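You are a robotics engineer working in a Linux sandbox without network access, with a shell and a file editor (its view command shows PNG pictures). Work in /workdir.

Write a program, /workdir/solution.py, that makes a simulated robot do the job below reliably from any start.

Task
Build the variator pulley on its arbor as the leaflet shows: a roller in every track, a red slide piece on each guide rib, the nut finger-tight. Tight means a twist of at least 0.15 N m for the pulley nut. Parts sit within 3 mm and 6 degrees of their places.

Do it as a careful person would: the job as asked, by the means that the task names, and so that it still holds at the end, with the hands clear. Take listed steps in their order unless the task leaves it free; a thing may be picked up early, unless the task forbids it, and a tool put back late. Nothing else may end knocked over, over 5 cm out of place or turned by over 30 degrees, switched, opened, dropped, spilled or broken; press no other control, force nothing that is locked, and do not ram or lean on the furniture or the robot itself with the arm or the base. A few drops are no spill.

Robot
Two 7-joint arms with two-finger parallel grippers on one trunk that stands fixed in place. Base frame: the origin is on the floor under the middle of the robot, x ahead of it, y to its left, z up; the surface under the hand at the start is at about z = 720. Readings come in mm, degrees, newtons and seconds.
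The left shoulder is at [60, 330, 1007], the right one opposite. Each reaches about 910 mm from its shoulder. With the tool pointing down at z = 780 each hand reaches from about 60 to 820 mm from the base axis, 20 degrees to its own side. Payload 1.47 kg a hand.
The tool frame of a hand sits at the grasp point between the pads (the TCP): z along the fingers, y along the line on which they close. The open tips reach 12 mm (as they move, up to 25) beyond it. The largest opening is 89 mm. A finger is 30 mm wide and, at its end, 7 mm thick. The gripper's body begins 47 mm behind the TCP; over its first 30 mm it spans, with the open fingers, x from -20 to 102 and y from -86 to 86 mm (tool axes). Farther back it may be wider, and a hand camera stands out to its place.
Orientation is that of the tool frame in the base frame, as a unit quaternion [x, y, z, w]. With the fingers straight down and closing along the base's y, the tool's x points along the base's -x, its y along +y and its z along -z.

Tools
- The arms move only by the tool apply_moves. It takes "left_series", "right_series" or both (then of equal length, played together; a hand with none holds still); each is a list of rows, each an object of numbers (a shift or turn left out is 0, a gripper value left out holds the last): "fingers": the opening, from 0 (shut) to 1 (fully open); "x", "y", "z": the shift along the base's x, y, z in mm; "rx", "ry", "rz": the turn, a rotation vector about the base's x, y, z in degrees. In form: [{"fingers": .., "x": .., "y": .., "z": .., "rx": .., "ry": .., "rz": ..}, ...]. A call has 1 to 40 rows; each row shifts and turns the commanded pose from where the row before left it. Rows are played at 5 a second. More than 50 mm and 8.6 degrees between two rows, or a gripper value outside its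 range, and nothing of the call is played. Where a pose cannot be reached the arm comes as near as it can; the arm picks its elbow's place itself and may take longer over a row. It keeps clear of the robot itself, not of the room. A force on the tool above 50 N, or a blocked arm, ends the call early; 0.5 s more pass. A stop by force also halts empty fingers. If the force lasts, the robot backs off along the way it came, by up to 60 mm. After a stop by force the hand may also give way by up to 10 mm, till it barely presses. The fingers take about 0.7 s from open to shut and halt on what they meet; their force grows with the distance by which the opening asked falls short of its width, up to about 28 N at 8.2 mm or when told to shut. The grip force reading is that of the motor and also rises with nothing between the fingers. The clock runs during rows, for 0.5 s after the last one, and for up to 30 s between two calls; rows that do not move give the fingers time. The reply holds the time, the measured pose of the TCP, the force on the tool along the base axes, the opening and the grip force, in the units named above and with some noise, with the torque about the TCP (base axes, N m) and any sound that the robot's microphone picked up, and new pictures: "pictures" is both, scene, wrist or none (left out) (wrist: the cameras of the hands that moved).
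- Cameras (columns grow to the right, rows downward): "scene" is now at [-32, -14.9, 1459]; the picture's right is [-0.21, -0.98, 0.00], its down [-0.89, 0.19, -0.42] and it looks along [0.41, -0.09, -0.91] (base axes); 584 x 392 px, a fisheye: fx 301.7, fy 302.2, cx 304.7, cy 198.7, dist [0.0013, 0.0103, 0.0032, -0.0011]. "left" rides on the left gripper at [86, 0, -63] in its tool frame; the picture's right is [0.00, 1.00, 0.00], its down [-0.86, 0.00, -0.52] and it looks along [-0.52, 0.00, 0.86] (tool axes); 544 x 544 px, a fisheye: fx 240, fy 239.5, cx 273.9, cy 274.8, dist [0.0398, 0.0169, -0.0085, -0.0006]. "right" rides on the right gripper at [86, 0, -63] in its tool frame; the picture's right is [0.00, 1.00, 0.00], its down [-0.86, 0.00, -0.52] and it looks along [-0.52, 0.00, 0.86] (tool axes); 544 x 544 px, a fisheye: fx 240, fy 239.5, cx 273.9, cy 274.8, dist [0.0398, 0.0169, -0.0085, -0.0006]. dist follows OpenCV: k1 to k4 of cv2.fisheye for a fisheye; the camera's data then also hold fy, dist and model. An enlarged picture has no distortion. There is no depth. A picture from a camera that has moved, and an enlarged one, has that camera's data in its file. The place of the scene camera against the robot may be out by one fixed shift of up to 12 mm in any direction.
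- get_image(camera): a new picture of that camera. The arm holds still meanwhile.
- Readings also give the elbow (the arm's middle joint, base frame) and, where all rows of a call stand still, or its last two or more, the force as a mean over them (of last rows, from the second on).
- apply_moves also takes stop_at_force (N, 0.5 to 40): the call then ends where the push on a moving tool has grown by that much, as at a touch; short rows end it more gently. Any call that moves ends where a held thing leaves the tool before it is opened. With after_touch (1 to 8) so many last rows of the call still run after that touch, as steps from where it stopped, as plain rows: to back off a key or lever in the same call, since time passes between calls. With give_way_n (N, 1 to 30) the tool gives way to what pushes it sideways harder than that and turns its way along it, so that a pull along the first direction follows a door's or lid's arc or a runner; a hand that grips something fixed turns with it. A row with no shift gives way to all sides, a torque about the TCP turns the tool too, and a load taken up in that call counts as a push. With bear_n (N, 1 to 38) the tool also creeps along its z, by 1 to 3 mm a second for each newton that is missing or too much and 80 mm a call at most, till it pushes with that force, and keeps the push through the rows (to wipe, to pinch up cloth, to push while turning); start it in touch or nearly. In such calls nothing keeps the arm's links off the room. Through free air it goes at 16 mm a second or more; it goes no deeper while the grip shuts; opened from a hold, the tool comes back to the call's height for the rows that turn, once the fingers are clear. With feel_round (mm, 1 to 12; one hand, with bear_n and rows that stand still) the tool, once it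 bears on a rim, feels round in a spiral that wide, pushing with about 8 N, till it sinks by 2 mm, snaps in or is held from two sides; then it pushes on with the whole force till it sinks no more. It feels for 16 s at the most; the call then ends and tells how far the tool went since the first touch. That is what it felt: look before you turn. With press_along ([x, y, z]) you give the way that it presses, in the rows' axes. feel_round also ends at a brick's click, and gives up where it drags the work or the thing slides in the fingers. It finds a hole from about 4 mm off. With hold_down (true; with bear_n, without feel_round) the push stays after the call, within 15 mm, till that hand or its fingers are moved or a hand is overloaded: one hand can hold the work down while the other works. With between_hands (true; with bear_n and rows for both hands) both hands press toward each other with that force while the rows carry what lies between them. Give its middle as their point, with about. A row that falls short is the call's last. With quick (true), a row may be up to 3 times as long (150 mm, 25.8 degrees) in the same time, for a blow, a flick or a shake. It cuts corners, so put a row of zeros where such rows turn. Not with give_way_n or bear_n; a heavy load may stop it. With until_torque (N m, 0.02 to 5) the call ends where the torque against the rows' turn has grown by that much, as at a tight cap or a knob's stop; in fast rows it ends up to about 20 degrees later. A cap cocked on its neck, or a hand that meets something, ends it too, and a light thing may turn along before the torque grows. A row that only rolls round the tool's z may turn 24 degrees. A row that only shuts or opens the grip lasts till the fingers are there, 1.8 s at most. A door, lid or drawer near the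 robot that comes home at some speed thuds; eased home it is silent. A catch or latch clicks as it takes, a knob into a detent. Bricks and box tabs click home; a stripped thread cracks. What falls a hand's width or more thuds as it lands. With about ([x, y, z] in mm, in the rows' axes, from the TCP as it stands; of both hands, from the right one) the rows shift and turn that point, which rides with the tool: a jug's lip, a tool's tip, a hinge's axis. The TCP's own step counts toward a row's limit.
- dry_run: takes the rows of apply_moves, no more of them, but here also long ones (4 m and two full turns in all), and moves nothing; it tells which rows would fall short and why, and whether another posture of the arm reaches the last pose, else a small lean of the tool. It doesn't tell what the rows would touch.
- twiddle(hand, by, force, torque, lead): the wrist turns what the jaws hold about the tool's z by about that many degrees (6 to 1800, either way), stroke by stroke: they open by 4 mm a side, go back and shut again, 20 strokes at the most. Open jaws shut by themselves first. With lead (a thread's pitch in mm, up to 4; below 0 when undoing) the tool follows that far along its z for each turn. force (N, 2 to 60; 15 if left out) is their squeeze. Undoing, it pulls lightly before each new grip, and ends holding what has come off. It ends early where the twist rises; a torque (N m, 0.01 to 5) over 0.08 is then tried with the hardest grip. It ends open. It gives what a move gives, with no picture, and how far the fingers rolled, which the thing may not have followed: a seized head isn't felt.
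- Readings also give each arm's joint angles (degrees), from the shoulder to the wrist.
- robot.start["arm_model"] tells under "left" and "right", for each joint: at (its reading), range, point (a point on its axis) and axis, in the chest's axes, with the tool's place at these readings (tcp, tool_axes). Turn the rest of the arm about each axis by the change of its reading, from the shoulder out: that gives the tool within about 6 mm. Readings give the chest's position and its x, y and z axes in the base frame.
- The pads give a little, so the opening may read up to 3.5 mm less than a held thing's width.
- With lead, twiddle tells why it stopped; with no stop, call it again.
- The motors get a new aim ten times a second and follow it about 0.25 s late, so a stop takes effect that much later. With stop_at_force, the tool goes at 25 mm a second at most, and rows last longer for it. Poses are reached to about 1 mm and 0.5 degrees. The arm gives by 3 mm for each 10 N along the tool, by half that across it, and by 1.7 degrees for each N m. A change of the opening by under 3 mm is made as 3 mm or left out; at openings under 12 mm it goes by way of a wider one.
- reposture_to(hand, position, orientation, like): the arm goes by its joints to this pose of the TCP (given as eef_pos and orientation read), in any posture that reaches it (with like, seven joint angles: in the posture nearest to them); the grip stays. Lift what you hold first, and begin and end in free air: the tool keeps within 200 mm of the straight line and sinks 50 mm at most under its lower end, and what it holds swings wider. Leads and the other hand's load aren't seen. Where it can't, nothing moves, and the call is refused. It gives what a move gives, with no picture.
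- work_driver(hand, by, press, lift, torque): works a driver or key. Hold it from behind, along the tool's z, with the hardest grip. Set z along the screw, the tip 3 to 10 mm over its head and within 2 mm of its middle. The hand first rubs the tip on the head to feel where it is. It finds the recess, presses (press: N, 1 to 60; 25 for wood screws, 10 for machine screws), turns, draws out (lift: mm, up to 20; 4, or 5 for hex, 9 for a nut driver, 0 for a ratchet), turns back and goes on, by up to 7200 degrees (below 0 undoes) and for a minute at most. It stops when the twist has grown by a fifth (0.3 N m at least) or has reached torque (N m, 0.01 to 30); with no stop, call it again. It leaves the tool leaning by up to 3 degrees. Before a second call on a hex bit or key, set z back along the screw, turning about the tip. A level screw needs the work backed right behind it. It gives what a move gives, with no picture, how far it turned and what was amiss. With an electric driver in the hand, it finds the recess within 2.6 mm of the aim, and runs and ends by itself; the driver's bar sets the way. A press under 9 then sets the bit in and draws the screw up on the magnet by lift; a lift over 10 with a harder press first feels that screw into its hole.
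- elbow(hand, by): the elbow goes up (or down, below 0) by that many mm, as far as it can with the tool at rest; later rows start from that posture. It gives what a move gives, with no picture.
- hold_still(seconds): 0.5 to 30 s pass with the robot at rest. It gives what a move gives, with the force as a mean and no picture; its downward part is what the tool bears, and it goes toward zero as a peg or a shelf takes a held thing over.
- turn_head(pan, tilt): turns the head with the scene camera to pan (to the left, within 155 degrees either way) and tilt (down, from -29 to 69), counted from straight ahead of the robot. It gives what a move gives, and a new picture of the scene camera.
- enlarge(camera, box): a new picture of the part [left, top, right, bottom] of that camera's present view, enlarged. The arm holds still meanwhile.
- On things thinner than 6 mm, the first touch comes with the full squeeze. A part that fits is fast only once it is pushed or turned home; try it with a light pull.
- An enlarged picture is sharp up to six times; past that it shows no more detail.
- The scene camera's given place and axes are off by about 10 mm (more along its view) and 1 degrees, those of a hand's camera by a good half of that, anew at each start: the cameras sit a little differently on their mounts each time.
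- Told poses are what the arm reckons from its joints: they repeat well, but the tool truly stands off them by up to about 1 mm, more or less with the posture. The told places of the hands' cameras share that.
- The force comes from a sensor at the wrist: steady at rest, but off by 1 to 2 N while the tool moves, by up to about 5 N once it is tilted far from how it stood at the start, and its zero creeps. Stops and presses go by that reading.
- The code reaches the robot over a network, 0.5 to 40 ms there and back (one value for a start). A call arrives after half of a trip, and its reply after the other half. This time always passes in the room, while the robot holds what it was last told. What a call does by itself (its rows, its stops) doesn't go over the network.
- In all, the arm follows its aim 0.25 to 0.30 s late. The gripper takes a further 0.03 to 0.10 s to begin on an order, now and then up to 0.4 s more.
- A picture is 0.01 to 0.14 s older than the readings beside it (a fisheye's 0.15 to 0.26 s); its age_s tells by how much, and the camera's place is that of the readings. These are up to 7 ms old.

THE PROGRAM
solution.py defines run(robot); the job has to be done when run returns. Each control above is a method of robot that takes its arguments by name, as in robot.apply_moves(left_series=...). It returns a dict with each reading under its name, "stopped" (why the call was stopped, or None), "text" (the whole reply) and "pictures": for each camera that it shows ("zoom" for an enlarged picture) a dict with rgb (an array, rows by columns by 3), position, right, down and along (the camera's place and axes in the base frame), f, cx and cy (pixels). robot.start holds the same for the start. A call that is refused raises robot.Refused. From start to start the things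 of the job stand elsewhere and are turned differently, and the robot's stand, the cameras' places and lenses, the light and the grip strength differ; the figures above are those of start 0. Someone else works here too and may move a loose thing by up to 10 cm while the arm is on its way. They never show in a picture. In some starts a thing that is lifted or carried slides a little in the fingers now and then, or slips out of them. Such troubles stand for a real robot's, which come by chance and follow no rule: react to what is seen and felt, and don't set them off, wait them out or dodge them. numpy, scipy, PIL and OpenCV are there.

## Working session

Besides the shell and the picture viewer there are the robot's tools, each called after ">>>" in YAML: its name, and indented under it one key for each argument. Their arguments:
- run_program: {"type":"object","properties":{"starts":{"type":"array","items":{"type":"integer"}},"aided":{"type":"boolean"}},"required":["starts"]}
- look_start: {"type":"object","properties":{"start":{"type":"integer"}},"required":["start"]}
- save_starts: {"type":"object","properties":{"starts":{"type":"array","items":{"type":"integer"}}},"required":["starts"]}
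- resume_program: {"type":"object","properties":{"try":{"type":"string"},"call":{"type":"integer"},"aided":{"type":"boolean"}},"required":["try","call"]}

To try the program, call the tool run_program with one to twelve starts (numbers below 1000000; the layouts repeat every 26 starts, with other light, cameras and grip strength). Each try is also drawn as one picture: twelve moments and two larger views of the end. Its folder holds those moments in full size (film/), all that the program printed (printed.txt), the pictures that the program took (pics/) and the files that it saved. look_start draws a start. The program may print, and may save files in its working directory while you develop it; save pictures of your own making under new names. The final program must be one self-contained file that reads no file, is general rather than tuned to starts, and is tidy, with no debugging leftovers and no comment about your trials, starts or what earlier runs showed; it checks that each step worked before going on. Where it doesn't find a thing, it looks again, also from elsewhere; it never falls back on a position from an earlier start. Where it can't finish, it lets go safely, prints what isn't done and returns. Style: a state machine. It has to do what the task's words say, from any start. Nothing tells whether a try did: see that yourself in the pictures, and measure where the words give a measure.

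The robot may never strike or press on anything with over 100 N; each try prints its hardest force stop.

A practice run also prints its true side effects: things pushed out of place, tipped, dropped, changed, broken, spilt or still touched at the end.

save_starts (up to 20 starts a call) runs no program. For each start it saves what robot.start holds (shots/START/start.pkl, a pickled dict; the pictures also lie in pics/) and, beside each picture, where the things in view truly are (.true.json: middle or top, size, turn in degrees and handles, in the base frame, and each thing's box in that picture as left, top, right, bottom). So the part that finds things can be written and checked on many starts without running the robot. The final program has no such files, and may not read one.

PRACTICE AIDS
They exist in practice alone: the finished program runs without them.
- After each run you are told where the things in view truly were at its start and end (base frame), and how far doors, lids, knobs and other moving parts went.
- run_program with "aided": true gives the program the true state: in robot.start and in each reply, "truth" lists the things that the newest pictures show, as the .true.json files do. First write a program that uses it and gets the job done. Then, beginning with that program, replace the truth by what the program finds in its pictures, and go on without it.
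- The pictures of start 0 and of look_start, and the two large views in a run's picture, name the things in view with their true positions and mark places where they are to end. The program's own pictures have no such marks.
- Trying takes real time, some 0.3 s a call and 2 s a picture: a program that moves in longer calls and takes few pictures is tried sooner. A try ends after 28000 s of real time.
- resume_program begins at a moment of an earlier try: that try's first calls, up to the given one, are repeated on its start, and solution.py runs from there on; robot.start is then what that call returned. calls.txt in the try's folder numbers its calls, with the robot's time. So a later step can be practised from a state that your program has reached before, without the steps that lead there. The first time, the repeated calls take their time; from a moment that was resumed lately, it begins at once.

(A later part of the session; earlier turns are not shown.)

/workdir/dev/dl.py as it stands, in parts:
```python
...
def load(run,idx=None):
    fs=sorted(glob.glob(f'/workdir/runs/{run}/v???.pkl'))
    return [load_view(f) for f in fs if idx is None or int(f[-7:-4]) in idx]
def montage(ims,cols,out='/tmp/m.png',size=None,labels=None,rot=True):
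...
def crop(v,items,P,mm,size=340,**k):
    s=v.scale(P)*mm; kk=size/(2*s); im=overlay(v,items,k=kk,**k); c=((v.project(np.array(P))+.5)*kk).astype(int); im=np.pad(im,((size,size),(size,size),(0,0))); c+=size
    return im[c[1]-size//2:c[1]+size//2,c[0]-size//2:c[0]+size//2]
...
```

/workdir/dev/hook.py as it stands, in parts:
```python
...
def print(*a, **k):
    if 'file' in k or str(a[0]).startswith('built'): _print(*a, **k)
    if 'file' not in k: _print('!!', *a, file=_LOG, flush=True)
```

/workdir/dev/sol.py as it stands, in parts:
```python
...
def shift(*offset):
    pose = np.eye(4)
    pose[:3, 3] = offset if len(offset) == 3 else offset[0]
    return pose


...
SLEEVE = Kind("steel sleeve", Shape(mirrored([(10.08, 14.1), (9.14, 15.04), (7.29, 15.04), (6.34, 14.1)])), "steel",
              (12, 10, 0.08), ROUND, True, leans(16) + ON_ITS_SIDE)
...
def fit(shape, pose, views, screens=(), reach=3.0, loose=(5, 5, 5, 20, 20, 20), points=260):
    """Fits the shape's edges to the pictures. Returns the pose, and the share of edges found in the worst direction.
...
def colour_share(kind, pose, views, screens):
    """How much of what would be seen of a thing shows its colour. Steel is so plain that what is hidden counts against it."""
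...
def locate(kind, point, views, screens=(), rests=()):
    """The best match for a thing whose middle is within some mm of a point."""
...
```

```bash
cd /workdir/dev/src && cat 50_job.py 60_run.py
```

```text
# ---------------------------------------------------------------- the job

PATIENCE, MOST_STEPS = 10, 300
PECKS = [np.eye(4), np.eye(4), *[shift(0.6 * way) for way in (Y, -Y, X, -X)], turn(1.5 * Z), turn(-1.5 * Z),
         *[shift(1.2 * heading(a)) for a in (45, 225, 135, 315)]]


class Missing(Trouble):
    """The whole bench was searched in vain."""


class State(Enum):
    PREPARE = auto()
    SURVEY = auto()
    CHOOSE = auto()
    DRAW_ARBOR = auto()
    PLAN = auto()
    NUDGE = auto()
    PICK = auto()
    SET_DOWN = auto()
    AIM = auto()
    INSERT = auto()
    TIGHTEN = auto()
    CHECK = auto()
    RECOVER = auto()
    WITHDRAW = auto()
    DONE = auto()


class Job:
    """The state machine: each state is the method of its name, which returns the next state.

    stage is the state in which the work goes on after a recovery.
    """

    def __init__(self, robot):
        self.robot, self.bench = robot, Bench()
        self.arms = [Arm(robot, "left"), Arm(robot, "right")]
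        self.arm, self.carry = self.arms[0], None
        self.state = self.stage = State.PREPARE
        self.troubles = self.steps = 0
        self.jammed = False

    def step(self):
        """Runs one state. Whatever goes wrong in it, the next thing is to get the hand clear."""
        state = self.state
        try:
            self.state = getattr(self, state.name.lower())()
        except Exception as trouble:
            print(f"{state.name.lower()}: {trouble}")
            self.troubles += {Missing: 4, Knock: 3}.get(type(trouble), 1)
            self.bench.berth += 12 * isinstance(trouble, Knock)
            self.state = State.DONE if state is State.WITHDRAW else State.RECOVER
        self.steps += 1
        if self.state is not State.DONE and (self.troubles > PATIENCE or self.steps > MOST_STEPS):
            self.state = State.WITHDRAW

    @property
    def seat(self):
        return next((seat for seat in SEATS if seat not in self.bench.built), None)

    # ---- states

    def prepare(self):
        for arm in sorted(self.arms, key=lambda arm: -abs(arm.pose[1, 3])):
            arm.reposture(arm.posture(arm.home))
            arm.go(arm.home, opening=FULL_OPENING)
            arm.calibrate()
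        self.stage = State.SURVEY
        return State.SURVEY

    def survey(self):
        self.glance()
        board = self.find(ROLLER_BOARD)
        self.find(PULLEY_BOARD)
        self.find(ARBOR)
        for tile in ((85, 70, 8), (-95, 70, 8), (-95, -80, 8), (85, -80, 8)):
            self.scan(place(board.pose, tile))
        self.stage = State.PLAN
        return State.CHOOSE

    def choose(self):
        if self.seat is None:
            return State.WITHDRAW
        arbor = self.bench.one(ARBOR) or self.find(ARBOR)
        far = min(apart(arbor.middle, arm.shoulder) for arm in self.arms) > EASY_REACH + 13
        return State.DRAW_ARBOR if far else self.stage

    def draw_arbor(self):
        """Slides the arbor by its shaft, a short way at a time, to where a hand can stand upright over it."""
        arbor = self.find(ARBOR)
        arm, relief = self.arm, self.bench.relief()
        way = plan_draw(self.bench, arm)
        way /= math.ceil(np.linalg.norm(way) / 60)
        pick = Choices([arm], self.bench.relief(without=arbor), SHAFT_GRIPS, arbor.pose @ np.array(spins(ROUND))).best(arm)
        self.grasp(pick, SHAFT_GRIPS, relief)
        arm.go(shift(way + 4 * unit(way)) @ arm.pose, step=5)
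        arm.go(shift(-4 * unit(way)) @ arm.pose)
        self.let_go(40)
        arbor.pose = shift((origin(arm.pose) - origin(pick)) * [1, 1, 0]) @ arbor.pose
        self.find(ARBOR)
        return State.CHOOSE

    def plan(self):
        """Finds the next part and a way to carry it, unless it has already come to rest in a seat."""
        bench, thing = self.bench, self.find(self.seat.kind)
        for seat in [self.seat] if self.seat.on_shaft else SEATS:
            if seat.kind is thing.kind and seat not in bench.built and bench.sits(seat, thing):
                bench.book(seat, thing)
                return State.CHOOSE
        arms = sorted(self.arms, key=lambda arm: arm is not self.arm)
        self.carry = plan_carry(bench, arms, thing, self.seat, self.troubles)
        if self.carry and self.carry.arm is not self.arm:
            thing = self.examine(thing.kind, thing.middle, self.carry.arm)
            if thing is None:
                bench.leads.append(Lead(self.seat.kind.colour, self.carry.thing.middle, np.inf))
                raise Trouble(f"the {self.arm.name} hand does not see the {self.seat.kind.name}")
            self.carry = plan_carry(bench, [self.arm], thing, self.seat, self.troubles)
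        return State.PICK if self.carry else State.NUDGE

    def nudge(self):
        """Pushes a part that cannot be taken as it lies."""
        bench, thing = self.bench, self.find(self.seat.kind)
        first, last, opening = plan_nudge(bench, self.arm, thing, self.troubles)
        self.approach(first, opening, bench.relief())
        self.arm.feel(last, 4)
        self.rise()
        self.troubles += 1
        return State.CHOOSE

    def pick(self):
        arm, carry = self.arm, self.carry
        self.grasp(carry.pick, carry.grips, self.bench.relief())
        carry.in_hand = inverse(arm.pose) @ carry.thing.pose
        carry.in_hand[1, 3] = (inverse(carry.pick) @ carry.thing.pose)[1, 3]
        self.bench.things.remove(carry.thing)
        self.rise()
        self.check_grip(carry.grips)
        return State.AIM if carry.to_seat else State.SET_DOWN

    def set_down(self):
        if not self.line_up([]):
            return State.SET_DOWN
        self.arm.go(raised(self.carry.put, 25), raised(self.carry.put, 7))
        self.lay_down(12)
        return State.CHOOSE

    def aim(self):
        """Measures the seat and the part in the hand. A big part hides the seat, so that is seen from the side first."""
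        bench, arm, carry = self.bench, self.arm, self.carry
        middle = bench.one(ARBOR).middle
        if carry.thing.kind.big or angle(carry.put[:3, 2], -Z) > 25:
            views = self.views_of(middle, 230, 95, (0,))
        else:
            self.hover_over_put()
            views = [self.look([middle], 85)]
        if not bench.track_assembly(views):
            self.find(ARBOR)
            self.replan_put()
        elif self.line_up(views):
            return State.INSERT if carry.to_seat else State.SET_DOWN
        return State.AIM if carry.to_seat else State.SET_DOWN

    def insert(self):
        arm, carry, seat = self.arm, self.carry, self.seat
        target = self.bench.seat_pose(seat)
        frame = at(turn(azimuth(target[:, 0]) * Z), origin(target))
        entry = height = seat.entry - ((carry.put @ carry.in_hand)[2, 3] - target[2, 3])
        arm.go(raised(carry.put, entry + 12))
        for peck in PECKS:
            put = frame @ peck @ inverse(frame) @ carry.put
            goal = raised(put, -1.5)
            arm.go(raised(put, height + 4), step=8)
            if arm.feel(goal, 3) and seat.on_shaft and 2 < arm.pose[2, 3] - put[2, 3] < entry + 2:
                if arm.pose[2, 3] - put[2, 3] > entry - 6:
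                    arm.feel_round()
                else:
                    arm.feel(goal, 8)
            height = arm.pose[2, 3] - put[2, 3]
            if height < min(2, entry / 3):
                if seat.kind is PLATE:
                    self.square_up()
                self.stage = State.TIGHTEN if seat.kind is NUT else State.CHECK
                self.let_go(carry.grips.opening)
                return State.CHOOSE
            arm.go(raised(put, height + 8), step=8)
        if not seat.on_shaft:
            self.bench.leads.append(Lead(seat.kind.colour, origin(target), np.inf))
        raise Trouble(f"the {seat.kind.name} does not go in")

    def tighten(self):
        """Turns the nut down by its flats. One that has jammed is first turned back to find the thread's start."""
        self.take_turn(self.handiest(self.bench.one(ARBOR).middle))
        nut, _ = self.sight()
        arm, bench = self.arm, self.bench
        pose, relief = bench.upright_on_shaft(nut.pose), bench.relief()
        if distance(pose, nut.pose) > 2.5 or angle(nut.pose[:3, 2], Z) > 10:
            self.stage = State.PLAN
            bench.things.insert(0, nut)
            raise Trouble("the nut does not sit on the thread")
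        hold = Choices([arm], relief, TURNING_GRIPS, NUT.alike(pose)).best(arm)
        self.grasp(hold, TURNING_GRIPS, relief)
        for by in [-240] * self.jammed + [540] * 6:
            sunk, tight = arm.twiddle(by)
            if tight and by > 0:
                self.stage, self.jammed = State.CHECK, False
                self.let_go(40)
                return State.CHECK
            hold = raised(hold, -sunk)
            arm.go(tool_pose(origin(hold), spin_and_lean(arm.pose)[0]))
        self.jammed = True
        raise Trouble("the nut has not come tight")

    def check(self):
        bench, seat = self.bench, self.seat
        thing, views = self.sight()
        self.stage = State.PLAN
        if not bench.sits(seat, thing):
            if seat.kind is NUT:
                self.stage, self.jammed = State.TIGHTEN, True
            else:
                bench.things.insert(0, thing)
            off, askew = bench.misfit(seat, thing.pose)
            raise Trouble(f"the {seat.kind.name} is {off:.1f} mm and {askew:.0f} degrees off its place")
        bench.book(seat, thing)
        if not seat.on_shaft:
            bench.audit(views)
        self.troubles = 0
        return State.CHOOSE

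    def recover(self):
        """Gets the hand clear. A part that is still held is aimed anew or set down; a lost one is looked for."""
        arm, carry = self.arm, self.carry
        arm.aim = arm.pose
        if self.holding and not self.gripped(carry.grips):
            point = np.r_[(arm.pose @ carry.in_hand)[:2, 3], TABLE + 12]
            self.let_go(FULL_OPENING if arm.pose[2, 3] > CRUISE - 5 else carry.grips.opening)
            self.bench.leads.append(Lead(carry.thing.kind.colour, point, np.inf))
            self.scan(point)
        elif self.holding and carry.to_seat:
            carry.to_seat = self.troubles % 2 == 1 and self.bench.one(ARBOR) is not None
            self.rise()
            self.replan_put()
            return State.AIM if carry.to_seat else State.SET_DOWN
        else:
            self.lay_down(arm.pose[2, 3] - TABLE)
        return self.stage if self.stage in (State.PREPARE, State.SURVEY) else State.CHOOSE

    def withdraw(self):
        self.lay_down(self.arm.pose[2, 3] - TABLE)
        self.arm.travel(self.arm.home, self.bench.relief())
        return State.DONE

    # ---- looking

    def take_turn(self, arm):
        """One arm works while the other waits at the side."""
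        if arm is not self.arm:
            self.arm.travel(self.arm.home, self.bench.relief())
            self.arm = arm

    def handiest(self, point):
        """The arm to work at a point: the one that holds a part, or else the one nearest to it and to the arbor."""
        def cost(arm):
            arbor = self.bench.one(ARBOR)
            aloof = arbor is not None and apart(arbor.middle, arm.shoulder) > EASY_REACH + 25
            return max(apart(point, arm.shoulder), 770 * aloof, 680) + 5 * (arm is not self.arm)

        return self.arm if self.holding else min(self.arms, key=cost)

    def look(self, points, margin):
        view = self.arm.look(points, margin)
        view.load = Thing(self.carry.thing.kind, self.carry.in_hand) if self.holding else None
        return view

    def views_of(self, point, far, margin, sides, twist=0):
        """Pictures of a point from angles to either side, with the hand turned by about the twist."""
        arm, relief, views = self.arm, self.bench.relief(), []
        ahead = -0.05 if self.holding and self.carry.thing.kind.big else 0.36
        spin = spin_and_lean(self.carry.put if self.holding else arm.pose)[0] + twist + 70 * self.troubles
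        if not self.holding and arm.opening < FULL_OPENING - 5:
            arm.grip(FULL_OPENING)
        for pose in arm.vantages(point, far, ahead, sides, relief, spin):
            arm.travel(pose, relief)
            arm.rest_for()
            views.append(self.look([point], margin))
        return views

    def views_of_assembly(self, twist):
        return self.views_of(place(self.bench.one(ARBOR).pose, (0, 0, 65)), 215, 70, (-20, 20), twist)

    def sight(self):
        """The part that was let go last as it lies at its seat, and the pictures that show it."""
        bench, seat, views = self.bench, self.seat, []
        for twist in (0, 90):
            views += self.views_of_assembly(twist)
            if not bench.track_assembly(views):
                self.find(ARBOR)
                raise Trouble("the arbor has been moved")
            thing = bench.sight(seat, views)
            if thing.score > CERTAIN and bench.sits(seat, thing):
                break
        if thing.score < SURE:
            self.stage = State.PLAN
            bench.leads.append(Lead(seat.kind.colour, thing.middle, np.inf))
            raise Trouble(f"the {seat.kind.name} is not to be seen in its place")
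        return thing, views

    def glance(self):
        """Leads on the big things, from the head."""
        lens = self.robot.turn_head(pan=0, tilt=50)["pictures"]["scene"]
        pixels = fisheye_pixels(lens, place(inverse(told_pose(lens)), lattice([380, 950], [-600, 0, 600], [TABLE])))
        frame = np.r_[pixels.min(0), pixels.max(0)].round().astype(int).tolist()
        view = View(self.robot.enlarge(camera="scene", box=frame)["pictures"]["zoom"], np.eye(4))
        view.grey = grey_of([view])
        self.bench.note_leads(view, (ARBOR, ROLLER_BOARD), np.array([400, 0, TABLE]), 560)

    def scan(self, point):
        self.take_turn(self.handiest(point))
        for view in self.views_of(point, 330, 115, (0,)):
            self.bench.note_leads(view, BIG_THINGS + SMALL_PARTS, point, 125)

    def examine(self, kind, point, arm=None, thorough=False):
        """Looks closely at a point from two sides, and from two more in doubt. Returns the thing of that kind there, if any."""
        self.take_turn(arm or self.handiest(point))
        size, views = kind.shape.radius, []
        for twist in (0, 90):
            if self.bench.on_assembly(point) and not kind.big:
                views += self.views_of_assembly(twist)
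                self.bench.track_assembly(views)
            else:
                views += self.views_of(point, 200 + 1.1 * size, 45 + 0.8 * size, (-20, 20), twist)
            score = self.bench.study(views, kind, point, thorough)
            if score > (SURE if kind.level else CERTAIN) or score < LIKELY and not thorough:
                break
        if views and kind.colour == "wood":
            self.bench.note_leads(views[0], (PULLEY, PLATE), point, 190)
        near = [thing for thing in self.bench.things if thing.kind is kind and thing.near(point)]
        return min(near, key=lambda thing: apart(thing.middle, point), default=None)

    def find(self, kind):
        """A thing of that kind, freshly seen: where one was lost or known, else where one was glimpsed, else anywhere."""
        bench, here = self.bench, origin(self.arm.pose)
        places = [(tile, False) for tile in lattice([340, 500, 660, 820], spread(640, 160), [TABLE + 8])]
        places += [(nook, True) for nook in bench.nooks() if not kind.level]
        places.sort(key=lambda entry: -apart(entry[0], here))
        for _ in range(80):
            leads = [lead for lead in bench.leads if lead.colour == kind.colour]
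            if bench.one(kind) and all(lead.likeness < np.inf for lead in leads):
                thing = self.examine(kind, bench.one(kind).middle)
            elif leads:
                lead = max(leads, key=bench.promise)
                bench.leads.remove(lead)
                thing = self.examine(kind, lead.point)
            elif places:
                point, nook = places.pop()
                thing = self.examine(kind, point, thorough=True) if nook else self.scan(point)
            else:
                break
            if thing:
                return thing
        raise Missing(f"no {kind.name} is to be found")

    # ---- handling

    @property
    def holding(self):
        return self.carry is not None and self.carry.in_hand is not None

    def approach(self, pose, opening, relief):
        """Brings the fingers down to a pose. Returns whether they touch something there."""
        arm = self.arm
        if pose is None:
            raise Trouble("the hand cannot get there")
        arm.travel(arm.hover(pose), relief)
        arm.go(backed(pose, 40), backed(pose, 24), opening=opening, step=25)
        met = arm.feel(pose, 4, step=3)
        if distance(arm.pose, pose) > 3:
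            raise Trouble("a finger met something on the way down")
        return met

    def grasp(self, pose, grips, relief):
        touching = self.approach(pose, grips.opening, relief)
        if grips.grazing and (touching or self.arm.feel(raised(pose, -4), 2, step=0.5)):
            self.arm.play([raised(self.arm.aim, -2)])
        self.arm.grip(0)
        self.check_grip(grips)

    def gripped(self, grips):
        return -3.6 < self.arm.opening - grips.width < 1.5 and self.arm.squeeze > 8

    def check_grip(self, grips):
        if not self.gripped(grips):
            raise Trouble(f"the fingers stand {self.arm.opening} mm apart instead of {grips.width}")

    def rise(self):
        arm = self.arm
        if arm.pose[2, 3] < CRUISE - 5:
            high = arm.hover(arm.aim)
            arm.go(raised(arm.aim, 25) if self.holding else backed(arm.aim, 25), step=9)
            arm.go(arm.over(arm.aim, 35) if high is None else high)

    def let_go(self, opening):
        self.carry = None
        self.arm.grip(opening)
        self.rise()

    def lay_down(self, depth):
        """Lowers a held part until it touches, by that depth at most, and lets go."""
        arm, carry = self.arm, self.carry
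        if self.holding and self.gripped(carry.grips):
            arm.feel(raised(arm.aim, -depth), 2, step=1 if depth < 20 else 4)
            self.bench.things.insert(0, Thing(carry.thing.kind, arm.pose @ carry.in_hand))
        self.let_go(arm.opening + 7)

    def square_up(self):
        """The pulley spins freely; if it has, the plate that is still held turns it back to stand as in the leaflet."""
        arm, bench = self.arm, self.bench
        drift = wrap(azimuth((inverse(PULLEY_SEAT.pose) @ bench.pulley_on_arbor)[:, 0]), 120)
        goal = turn_about(bench.one(ARBOR).middle, -drift * Z) @ arm.aim
        if abs(drift) > 3.5 and arm.follow(arm.joints, [goal]) is not None:
            arm.go(goal)
            bench.pulley_on_arbor = turn(-drift * Z) @ bench.pulley_on_arbor

    def replan_put(self):
        """Chooses where to put the held part as it now sits in the hand: its seat, a free spot or where it lay."""
        arm, carry, relief = self.arm, self.carry, self.bench.relief()
        grips = Grips(carry.grips.width, inverse(carry.in_hand)[None], np.zeros(1))
        kind = carry.thing.kind
        targets = self.bench.targets(carry.thing, self.seat if carry.to_seat else None, relief)
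        for carry.to_seat, poses, fall in itertools.chain(targets, [(False, kind.alike(carry.thing.pose), 20)]):
            on_bench = not carry.to_seat
            put = Choices([arm], relief, grips, poses, fall + 3 * on_bench, on_bench and not kind.big).best(arm)
            if put is not None:
                carry.put = put
                return
        raise Trouble(f"there is no way to put the {kind.name} down")

    def hover_over_put(self):
        arm = self.arm
        high = arm.hover(self.carry.put)
        if distance(arm.pose, high) > 2 or len(waypoints(arm.pose, high)) > 1:
            arm.travel(high, self.bench.relief(), step=25)
            arm.rest_for()
        self.check_grip(self.carry.grips)

    def line_up(self, views):
        """Hovers over the place for the held part and measures its grip. Returns whether it can go down from there."""
        arm, carry, kind = self.arm, self.carry, self.carry.thing.kind
        self.hover_over_put()
        points = [place(arm.pose @ carry.in_hand, kind.shape.middle)]
        if carry.to_seat:
            points.append(origin(self.bench.seat_pose(self.seat)) + self.seat.entry * Z)
        view = arm.look(points, kind.shape.radius + 6)
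        view.load = Thing(kind, *pose_in_hand(kind, carry.in_hand, view))
        if view.load.score > LIKELY:
            carry.in_hand = view.load.pose
        elif carry.to_seat:
            raise Trouble(f"the {kind.name} is not to be made out between the fingers")
        if carry.to_seat:
            self.bench.track_assembly([*views, view])
        self.replan_put()
        return len(waypoints(arm.pose, at(carry.put, origin(arm.pose)))) < 3 and apart(origin(arm.pose), origin(carry.put)) < 45
def run(robot):
    job = Job(robot)
    while job.state is not State.DONE:
        job.step()
    missing = [seat.kind.name for seat in SEATS if seat not in job.bench.built]
    print("Not fitted: " + ", ".join(missing) if missing else "The pulley is built and its nut is tight.")
```

```bash
cd /workdir; grep -n "sleeve" runs/036_start212/log.txt | cut -c1-150 | head -40; ls runs/036_start212 | grep -v '^v' 
```

```text
126:== CHOOSE steel sleeve 1 call 196 clock 287.3 real 335
127:== PLAN steel sleeve 1 call 196 clock 287.3 real 335
130:   locate steel sleeve [554. 350. 749.] [544.7 364.0 743.1] tilt 18.7 yaw -0.2 score 0.22 t 1.8
132:   locate steel sleeve [550. 382. 749.] [549.5 371.8 750.2] tilt 18.8 yaw -2.7 score 0.21 t 1.7
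134:   locate steel sleeve [541. 373. 732.] [548.4 369.1 748.5] tilt 5.5 yaw 1.8 score 0.20 t 1.5
136:   locate steel sleeve [554. 350. 749.] [562.0 365.8 746.6] tilt 45.0 yaw 9.9 score 0.20 t 3.4
139:   locate steel sleeve [548. 358. 741.] [548.2 372.5 751.3] tilt 17.1 yaw 6.5 score 0.22 t 1.7
141:   locate steel sleeve [559. 337. 749.] [574.1 348.4 750.6] tilt 107.8 yaw -32.6 score 0.25 t 1.7
143:   locate steel sleeve [537. 379. 732.] [545.1 366.6 745.3] tilt 17.6 yaw -0.0 score 0.17 t 1.5
145:   locate steel sleeve [548. 358. 741.] [553.7 366.4 748.9] tilt 24.2 yaw -5.2 score 0.17 t 3.2
148:   locate steel sleeve [557. 348. 746.] [561.3 355.1 754.2] tilt 74.5 yaw 118.5 score 0.16 t 1.8
150:   locate steel sleeve [567. 383. 732.] [577.8 377.0 741.6] tilt 95.4 yaw -139.4 score 0.17 t 1.3
152:   locate steel sleeve [552. 360. 732.] [543.3 364.1 742.7] tilt 21.6 yaw -2.5 score 0.19 t 1.4
154:   locate steel sleeve [557. 348. 746.] [550.6 361.3 753.0] tilt 45.6 yaw 2.3 score 0.20 t 3.2
157:   locate steel sleeve [691. 319. 732.] [681.3 325.4 735.8] tilt 108.2 yaw -110.3 score 0.16 t 1.5
159:   locate steel sleeve [668. 344. 748.] [679.6 330.0 744.4] tilt 72.1 yaw 32.0 score 0.12 t 1.7
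161:   locate steel sleeve [692. 368. 741.] [681.7 356.5 730.9] tilt 111.3 yaw -79.6 score 0.06 t 1.6
163:   locate steel sleeve [691. 319. 732.] [681.6 325.3 735.7] tilt 69.9 yaw 7.5 score 0.15 t 2.9
166:   locate steel sleeve [ 725. -193.  732.] [725.5 -197.0 723.6] tilt 20.3 yaw -3.8 score 0.23 t 1.7
168:   locate steel sleeve [ 707. -192.  732.] [721.8 -198.6 720.9] tilt 18.1 yaw 3.0 score 0.19 t 1.7
170:   locate steel sleeve [ 738. -181.  732.] [724.3 -187.0 720.5] tilt 117.6 yaw -84.6 score 0.22 t 1.6
174:   locate steel sleeve [485. -94. 734.] [470.5 -90.2 728.1] tilt 72.0 yaw 15.9 score 0.24 t 1.6
176:   locate steel sleeve [459. -85. 734.] [471.7 -88.5 731.7] tilt 90.7 yaw 75.4 score 0.36 t 1.7
178:   locate steel sleeve [488. -80. 732.] [473.3 -87.4 736.1] tilt 69.7 yaw 55.0 score 0.25 t 1.6
180:   locate steel sleeve [485. -94. 734.] [471.6 -88.6 731.5] tilt 89.6 yaw 77.9 score 0.36 t 3.3
183:   locate steel sleeve [458. -88. 732.] [471.0 -88.4 730.2] tilt 91.9 yaw 88.2 score 0.22 t 3.5
185:   locate steel sleeve [485. -94. 734.] [470.7 -89.5 728.9] tilt 71.8 yaw 2.0 score 0.23 t 3.1
187:   locate steel sleeve [482. -76. 732.] [471.0 -89.3 729.6] tilt 89.7 yaw -101.4 score 0.24 t 3.1
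189:   locate steel sleeve [458. -88. 732.] [471.3 -88.7 731.3] tilt 86.0 yaw 53.2 score 0.23 t 6.3
192:   locate steel sleeve [562. 386. 734.] [575.9 375.9 738.7] tilt 98.9 yaw -118.9 score 0.15 t 1.5
194:   locate steel sleeve [562. 366. 749.] [548.2 366.9 750.9] tilt 18.5 yaw 8.0 score 0.15 t 1.6
196:   locate steel sleeve [579. 392. 734.] [578.4 378.6 741.8] tilt 86.2 yaw -64.8 score 0.14 t 1.5
198:   locate steel sleeve [562. 386. 734.] [571.5 375.8 741.0] tilt 69.7 yaw 12.4 score 0.14 t 2.6
201:   locate steel sleeve [688. 323. 732.] [681.6 324.8 718.1] tilt 10.3 yaw -3.3 score 0.18 t 1.5
203:   locate steel sleeve [674. 367. 742.] [672.1 354.4 725.2] tilt 104.2 yaw -79.9 score 0.06 t 1.6
205:   locate steel sleeve [673. 311. 732.] [668.8 301.2 732.7] tilt 71.7 yaw 36.8 score 0.09 t 1.4
207:   locate steel sleeve [688. 323. 732.] [684.8 324.2 719.9] tilt 25.4 yaw -19.0 score 0.14 t 2.7
211:   locate steel sleeve [647. 134. 802.] [653.7 128.2 800.7] tilt 45.5 yaw 7.0 score 0.14 t 2.8
214:   locate steel sleeve [586. 155. 734.] [595.1 147.8 740.3] tilt 104.9 yaw -177.9 score 0.16 t 1.5
216:   locate steel sleeve [586. 155. 734.] [593.5 145.7 726.2] tilt 89.4 yaw 81.2 score 0.20 t 2.7
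calls.txt
film
film.png
log.txt
moves.txt
pics
printed.txt
snaps.pkl
solution.py
```

```bash
cd /workdir; cat dev/dl.py | head -80; cat dev/src/20_view.py
```

```text
"""dev helpers: load saved views, draw overlays"""
import sys,glob,pickle,time
sys.path.insert(0,'/workdir/dev')
from sol import *
import sol
np.set_printoptions(precision=2,suppress=True,linewidth=200)
def load_view(f):
    d=pickle.load(open(f,'rb'))
    v=View.__new__(View); v.__dict__.update(d); v.rgb=cv2.imdecode(d['jpg'],1); v.gradients={}; v.n=int(f[-7:-4]); v.cache={}; v.load=None
    return v
def load(run,idx=None):
    fs=sorted(glob.glob(f'/workdir/runs/{run}/v???.pkl'))
    return [load_view(f) for f in fs if idx is None or int(f[-7:-4]) in idx]
def montage(ims,cols,out='/tmp/m.png',size=None,labels=None,rot=True):
    R=[]
    for i,im in enumerate(ims):
        im=np.ascontiguousarray(im[::-1,::-1]) if rot else im.copy()
        if size: im=cv2.resize(im,(size,int(size*im.shape[0]/im.shape[1])),interpolation=cv2.INTER_AREA if size<im.shape[1] else cv2.INTER_CUBIC)
        if labels: cv2.putText(im,str(labels[i]),(3,14),0,0.5,(0,0,0),3); cv2.putText(im,str(labels[i]),(3,14),0,0.5,(255,255,0),1)
        R.append(im)
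    while len(R)%cols: R.append(R[0]*0)
    cv2.imwrite(out,np.vstack([np.hstack(R[i:i+cols]) for i in range(0,len(R),cols)])[...,::-1])
def overlay(v,items,k=1,step=0.5,screens=(),gain=1.0):
    im=cv2.resize(v.rgb,None,fx=k,fy=k,interpolation=cv2.INTER_CUBIC)
    if gain!=1: im=(255*(im/255.)**(1/gain)).astype(np.uint8)
    C=[(0,255,0),(255,0,255),(255,255,0),(0,255,255),(255,128,0)]
    for j,(sh,p) in enumerate(items):
        _,px,_=visible_edges(sh,p,v,[s for s in screens if s[1] is not p],step)
        for u in (px+0.5)*k-0.5: im[int(round(u[1])),int(round(u[0]))]=C[j%5]
    return im
import io,zlib
_KINDS = {k.name: k for k in (*SMALL_PARTS, *BIG_THINGS)}
class _U(pickle.Unpickler):
    def persistent_load(s, p):
        return {'k': lambda: _KINDS[p[1]], 's': lambda: SEATS[p[1]], 'r': lambda: None, 'e': lambda: State[p[1]], 'c': lambda: getattr(sol,p[1]), 'i': lambda: np.zeros(p[1], np.uint8)}[p[0]]()
def snap(run,call):
    return _U(io.BytesIO(zlib.decompress(pickle.load(open(glob.glob(f'/workdir/runs/{run}')[0]+'/snaps.pkl','rb'))[call]))).load()
def crop(v,items,P,mm,size=340,**k):
    s=v.scale(P)*mm; kk=size/(2*s); im=overlay(v,items,k=kk,**k); c=((v.project(np.array(P))+.5)*kk).astype(int); im=np.pad(im,((size,size),(size,size),(0,0))); c+=size
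    return im[c[1]-size//2:c[1]+size//2,c[0]-size//2:c[0]+size//2]
def ps(p): return '[%.1f %.1f %.1f] tilt %.1f yaw %.1f' % (*p[:3, 3], angle(p[:3, 2], Z), azimuth(p[:, 0]))
def ts(p):
    s, l = spin_and_lean(p)
    return '[%.1f %.1f %.1f] spin %.0f lean %.0f@%.0f' % (*p[:3, 3], s, np.linalg.norm(l), azimuth(p[:, 2]))
def cs(c): return c and ' '.join(map(str,(c.arm.name, c.thing.kind.name, 'w', c.grips.width, 'seat' if c.to_seat else 'STAGE', 'pick', ts(c.pick), 'put', ts(c.put), 'in tool', origin(inverse(c.pick) @ c.thing.pose), '->', ps(c.put@inverse(c.pick)@c.thing.pose))))
Bench.berth = 0
# ---------------------------------------------------------------- pictures

def told_pose(picture):
    pose = shift(picture["position"])
    pose[:3, :3] = Rotation.from_matrix(np.stack([picture[k] for k in ("right", "down", "along")], 1)).as_matrix()
    return pose


def fisheye_pixels(lens, local):
    off_axis = np.maximum(np.hypot(local[:, 0], local[:, 1]), 1e-9)
    theta = np.arctan2(off_axis, local[:, 2])
    bent = theta * (1 + sum(k * theta ** (2 * i + 2) for i, k in enumerate(lens["dist"])))
    return local[:, :2] * (bent / off_axis)[:, None] * [lens["f"], lens["fy"]] + [lens["cx"], lens["cy"]]


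def sample(image, pixels):
    """Bilinear values of an image at an array of pixels of shape (rows, columns, 2)."""
    return cv2.remap(image, pixels.astype(np.float32), None, cv2.INTER_LINEAR)


class View:
    """An enlarged picture with its pinhole camera, and the tool pose, opening and load of its hand."""

    def __init__(self, picture, mount_error):
        self.rgb = np.ascontiguousarray(picture["rgb"])
        self.f, self.centre = picture["f"], np.array([picture["cx"], picture["cy"]])
        self.told = told_pose(picture)
        self.pose = self.told @ mount_error
        self.tool = self.opening = self.load = self.grey = None
        self.gradients, self.cache = {}, {}

    def project(self, points):
        local = place(inverse(self.pose), points)
        return self.centre + self.f * local[..., :2] / np.maximum(local[..., 2:], 1.0)

    def inside(self, pixels, margin=2.0):
        return ((pixels >= margin) & (pixels <= np.subtract(self.rgb.shape[1::-1], 1 + margin))).all(-1)

    def rays(self, pixels):
        flat = (np.asarray(pixels, float) - self.centre) / self.f
        return unit(np.concatenate([flat, np.ones_like(flat[..., :1])], -1) @ self.pose[:3, :3].T)

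    def on_level(self, pixels, z):
        """Where the pixels' rays reach the height z."""
        rays, eye = self.rays(pixels), origin(self.pose)
        return eye + rays * (z - eye[2]) / np.minimum(rays[..., 2:], -1e-3)

    def scale(self, point):
        """Pixels to the mm at a point."""
        return self.f / max(place(inverse(self.pose), point)[2], 1.0)

    def gradient(self, blur):
        """The colour gradients along columns and rows, in units of the picture's own grain."""
        if blur not in self.gradients:
            smooth = cv2.GaussianBlur(np.log(self.rgb.astype(np.float32) + 30), (0, 0), blur)
            dx, dy = (cv2.Sobel(smooth, cv2.CV_32F, *order) / 8 for order in ((1, 0), (0, 1)))
            grain = max(float(np.median(np.sqrt((dx ** 2 + dy ** 2).sum(2)))), 0.004 / blur)
            self.gradients[blur] = dx / grain, dy / grain
        return self.gradients[blur]

    def contrast(self, pixels, normals, offsets, blur):
        """How strong an edge across the normals is at each offset from the pixels."""
        spots = pixels[:, None] + offsets[:, None] * normals[:, None]
        dx, dy = (sample(g, spots) for g in self.gradient(blur))
        nx, ny = (normals[:, k, None, None].astype(np.float32) for k in range(2))
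        across = np.sqrt(((dx * nx + dy * ny) ** 2).sum(2))
        along = np.sqrt(((dx * ny - dy * nx) ** 2).sum(2))
        return across, np.maximum(across - 1.5 * along, 0)

    def crests(self):
        """How clear an edge runs through each pixel (0 to 1), and twice the angle of its normal."""
        if "crests" not in self.cache:
            dx, dy = self.gradient(1.3)
            cosine, sine = (dx ** 2 - dy ** 2).sum(2), 2 * (dx * dy).sum(2)
            power, doubled = np.hypot(cosine, sine), np.arctan2(sine, cosine)
            grid = np.indices(power.shape)[::-1].transpose(1, 2, 0)
            normal = np.stack([np.cos(doubled / 2), np.sin(doubled / 2)], -1)
            crest = (power >= sample(power, grid + normal)) & (power >= sample(power, grid - normal))
            self.cache["crests"] = crest * power / (power + 25), doubled
        return self.cache["crests"]

    def nearness(self, reach):
        """For each of eight directions of the normal, how near a clear edge is: 0 to 1, fading over reach pixels."""
        reach = max(2, round(reach))
        if reach not in self.cache:
            clear, doubled = self.crests()
            disc = cv2.getStructuringElement(cv2.MORPH_ELLIPSE, (reach | 1, reach | 1))
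            layers = [cv2.dilate(clear * np.maximum(np.cos(doubled - k * math.pi / 4), 0) ** 3, disc) for k in range(8)]
            self.cache[reach] = np.float16([cv2.GaussianBlur(layer, (0, 0), reach / 3) for layer in layers])
        return self.cache[reach]


def in_sight(points, view, screens):
    """Which points a view shows. screens are the (shape, pose) pairs that may be in the way."""
    seen = view.inside(view.project(points), 3)
    for screen, pose in [*screens, *hand_screens(view)]:
        back = inverse(pose)
        seen[seen] = ~screen.hides(place(back, origin(view.pose)), place(back, points[seen]))
    return seen


def visible_edges(shape, pose, view, screens, step):
    """Edge points of the shape that the view shows (shape frame), their pixels and pixel normals."""
    points, directions = shape.edges(place(inverse(pose), origin(view.pose)), step)
    world = place(pose, points)
    pixels, seen = view.project(world), in_sight(world, view, screens)
    along = view.project(world + 0.1 * directions @ pose[:3, :3].T) - pixels
    seen &= np.linalg.norm(along, axis=1) > 0.025 * view.scale(origin(pose))
    return points[seen], pixels[seen], unit(along[seen, ::-1] * [1, -1])


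def edge_peaks(view, pixels, normals, reach, blur, keep=4):
    """Offsets and strengths (0 to 1) of the strongest edges within reach along each normal."""
    spacing = max(0.5, blur / 2)
    count = math.ceil(reach / spacing) + 1
    offsets = np.arange(-count, count + 1) * spacing
    across, aligned = view.contrast(pixels, normals, offsets, blur)
    before, here, after = across[:, :-2], across[:, 1:-1], across[:, 2:]
    strength = np.where((here > before) & (here >= after), aligned[:, 1:-1] ** 2, 0)
    strength = strength / (strength + 12)
    found = offsets[1:-1] + spacing * np.clip(0.5 * (before - after) / np.minimum(before - 2 * here + after, -1e-6), -1, 1)
    best = np.argsort(-strength, 1)[:, :keep]
    return np.take_along_axis(found, best, 1), np.take_along_axis(strength, best, 1)


def soft_match(offsets, strengths, moved, sigma):
    """For edge points moved along their normals: how far the likeliest edges lie, and how sure that is."""
    gaps = offsets - moved[:, None]
    weights = strengths * np.exp(-0.5 * (gaps / sigma) ** 2)
    total = weights.sum(1)
    return (weights * gaps).sum(1) / (total + 1e-9), total / (total + 0.3), weights.max(1)


def fit(shape, pose, views, screens=(), reach=3.0, loose=(5, 5, 5, 20, 20, 20), points=260):
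    """Fits the shape's edges to the pictures. Returns the pose, and the share of edges found in the worst direction.

    reach is how far the edges may lie from where they are expected, and loose how far the pose may
    be off, along and about the base axes.
    """
    start, stiffness = pose, 1 / np.square(np.maximum(loose, 1e-3))
    step = max(0.7, 14 * shape.radius / points)
    while True:
        lines, middle = [], origin(pose)
        for view in views:
            scale = view.scale(middle)
            fine = max(1.5 / scale, 0.2)
            sigma = max(reach / 2, fine) * scale
            local, pixels, normals = visible_edges(shape, pose, view, screens, step)
            if len(local) > 5:
                blur = 1.3 if sigma < 6 else 2.6
                lines.append((view, scale, sigma, local, pixels, normals,
                              *edge_peaks(view, pixels, normals, 2.5 * sigma, blur)))
        if not lines:
            return pose, 0.0
        for narrow in (1.0, 1.0, 0.8, 0.65):
            drift = np.r_[origin(pose) - origin(start), rotation_vector(pose @ inverse(start))]
            matrix, pull, found, wanted = np.diag(stiffness), -stiffness * drift, np.zeros((2, 2)), np.eye(2)
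            for view, scale, sigma, local, pixels, normals, offsets, strengths in lines:
                world = place(pose, local)
                now = view.project(world)
                gap, sure, best = soft_match(offsets, strengths, ((now - pixels) * normals).sum(1), sigma * narrow)
                depth = (world - origin(view.pose)) @ view.pose[:3, 2]
                slope = np.c_[view.f * normals, -((now - view.centre) * normals).sum(1)] @ view.pose[:3, :3].T
                slope /= depth[:, None]
                rows = np.c_[slope, np.radians(np.cross(world - origin(pose), slope))]
                weighted = rows * (sure / (2 * sigma) ** 2)[:, None]
                matrix, pull = matrix + weighted.T @ rows, pull + weighted.T @ gap
                found, wanted = found + (normals.T * best) @ normals, wanted + normals.T @ normals
            change = np.linalg.solve(matrix, pull)
            pose = shift(change[:3]) @ turn_about(origin(pose), change[3:]) @ pose
        if reach < 0.3:
            return pose, float(np.linalg.eigvals(np.linalg.solve(wanted, found)).real.min())
        reach *= 0.55


def search(shape, poses, offsets, views, screens=(), reach=1.5):
    """Tries each pose at each offset. Returns (score, pose at its best offset) pairs, the best first."""
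    found = []
    for pose in poses:
        total, count = np.zeros(len(offsets)), 5
        for view in views:
            points, _, normals = visible_edges(shape, pose, view, screens, shape.radius / 6)
            pixels = view.project(place(pose, points) + offsets[:, None])
            inside = view.inside(pixels)
            column, row = np.moveaxis((pixels * inside[..., None] + 0.5).astype(int), -1, 0)
            layer = np.round(np.arctan2(normals[:, 1], normals[:, 0]) * 8 / math.pi).astype(int) % 8
            nearness = view.nearness(reach * view.scale(origin(poses[0])))
            total, count = total + (nearness[layer, row, column] * inside).sum(1, float), count + len(points)
        found.append((total.max() / count, shift(offsets[total.argmax()]) @ pose))
    return sorted(found, key=lambda pair: -pair[0])
```

```bash
cd /workdir; sed -n 171,190p runs/036_start212/log.txt | cut -c1-160; dev/py <<'E'
vs=load('036_start212',[68,69,70,71])
P=np.array([471.7,-88.5,731.])
p=shift(471.7,-88.5,731.7)
ims=[crop(v,[],P,40) for v in vs]
t=locate(SLEEVE,np.array([459,-85,734.]),vs[:2]); print(ps(t.pose),t.score, t.pose[:3,2])
ims+=[crop(v,[(SLEEVE.shape,t.pose)],P,40) for v in vs]
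montage(ims,4)
for sub in ([0,1],[2,3],[0,1,2,3],[0],[1],[2],[3]):
    w=[vs[i] for i in sub]
    po,sc=fit(SLEEVE.shape,t.pose,w); print(sub,ps(po),po[:3,2],sc,colour_share(SLEEVE,po,w,[]))
E
```

```text
   locate nut [ 738. -181.  732.] [726.0 -194.4 726.5] tilt 36.7 yaw 78.9 score 0.67 t 3.0
   view 68 call 236 [456. -91. 732.]
   view 69 call 239 [456. -91. 732.]
   locate steel sleeve [485. -94. 734.] [470.5 -90.2 728.1] tilt 72.0 yaw 15.9 score 0.24 t 1.6
   locate nut [485. -94. 734.] [471.8 -95.3 713.0] tilt 24.6 yaw -9.8 score 0.16 t 3.1
   locate steel sleeve [459. -85. 734.] [471.7 -88.5 731.7] tilt 90.7 yaw 75.4 score 0.36 t 1.7
   locate nut [459. -85. 734.] [470.5 -93.6 718.8] tilt 26.1 yaw 55.8 score 0.17 t 3.2
   locate steel sleeve [488. -80. 732.] [473.3 -87.4 736.1] tilt 69.7 yaw 55.0 score 0.25 t 1.6
   locate nut [488. -80. 732.] [473.0 -97.1 714.2] tilt 106.2 yaw -82.2 score 0.20 t 3.1
   locate steel sleeve [485. -94. 734.] [471.6 -88.6 731.5] tilt 89.6 yaw 77.9 score 0.36 t 3.3
   view 70 call 242 [456. -91. 732.]
   view 71 call 245 [456. -91. 732.]
   locate steel sleeve [458. -88. 732.] [471.0 -88.4 730.2] tilt 91.9 yaw 88.2 score 0.22 t 3.5
   locate nut [458. -88. 732.] [470.4 -94.3 721.7] tilt 106.1 yaw -85.0 score 0.17 t 6.2
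   locate steel sleeve [485. -94. 734.] [470.7 -89.5 728.9] tilt 71.8 yaw 2.0 score 0.23 t 3.1
   locate nut [485. -94. 734.] [470.3 -94.1 720.4] tilt 104.7 yaw -175.0 score 0.17 t 5.7
   locate steel sleeve [482. -76. 732.] [471.0 -89.3 729.6] tilt 89.7 yaw -101.4 score 0.24 t 3.1
   locate nut [482. -76. 732.] [467.2 -92.6 725.8] tilt 106.0 yaw -96.5 score 0.15 t 6.0
   locate steel sleeve [458. -88. 732.] [471.3 -88.7 731.3] tilt 86.0 yaw 53.2 score 0.23 t 6.3
   view 72 call 248 [592. 376. 732.]
[471.7 -88.5 731.7] tilt 90.7 yaw 75.9 0.3492368484974341 [-0.99  0.14 -0.01]
[0, 1] [471.6 -88.6 731.5] tilt 90.4 yaw 80.1 [-0.99  0.15 -0.01] 0.35220680785567576 0.9820143884892086
[2, 3] [470.0 -88.7 731.3] tilt 95.4 yaw 6.4 [-0.99  0.11 -0.09] 0.25846364424108165 0.96415770609319
[0, 1, 2, 3] [471.3 -88.9 730.6] tilt 91.4 yaw 79.3 [-0.99  0.13 -0.03] 0.2158595728828154 0.9818840579710145
[0] [471.5 -90.2 731.3] tilt 91.7 yaw 76.8 [-0.99  0.12 -0.03] 0.2205762419504863 0.9664429530201343
[1] [471.3 -89.0 730.5] tilt 90.3 yaw 80.1 [-0.99  0.14 -0.01] 0.4882938275994056 0.9640287769784173
[2] [470.4 -88.3 731.1] tilt 89.8 yaw 83.4 [-0.99  0.15  0.  ] 0.5616965373673011 0.9655172413793104
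[3] [470.0 -88.6 732.2] tilt 107.8 yaw 33.4 [-0.95  0.05 -0.31] 0.254574952296494 0.9552238805970149
```

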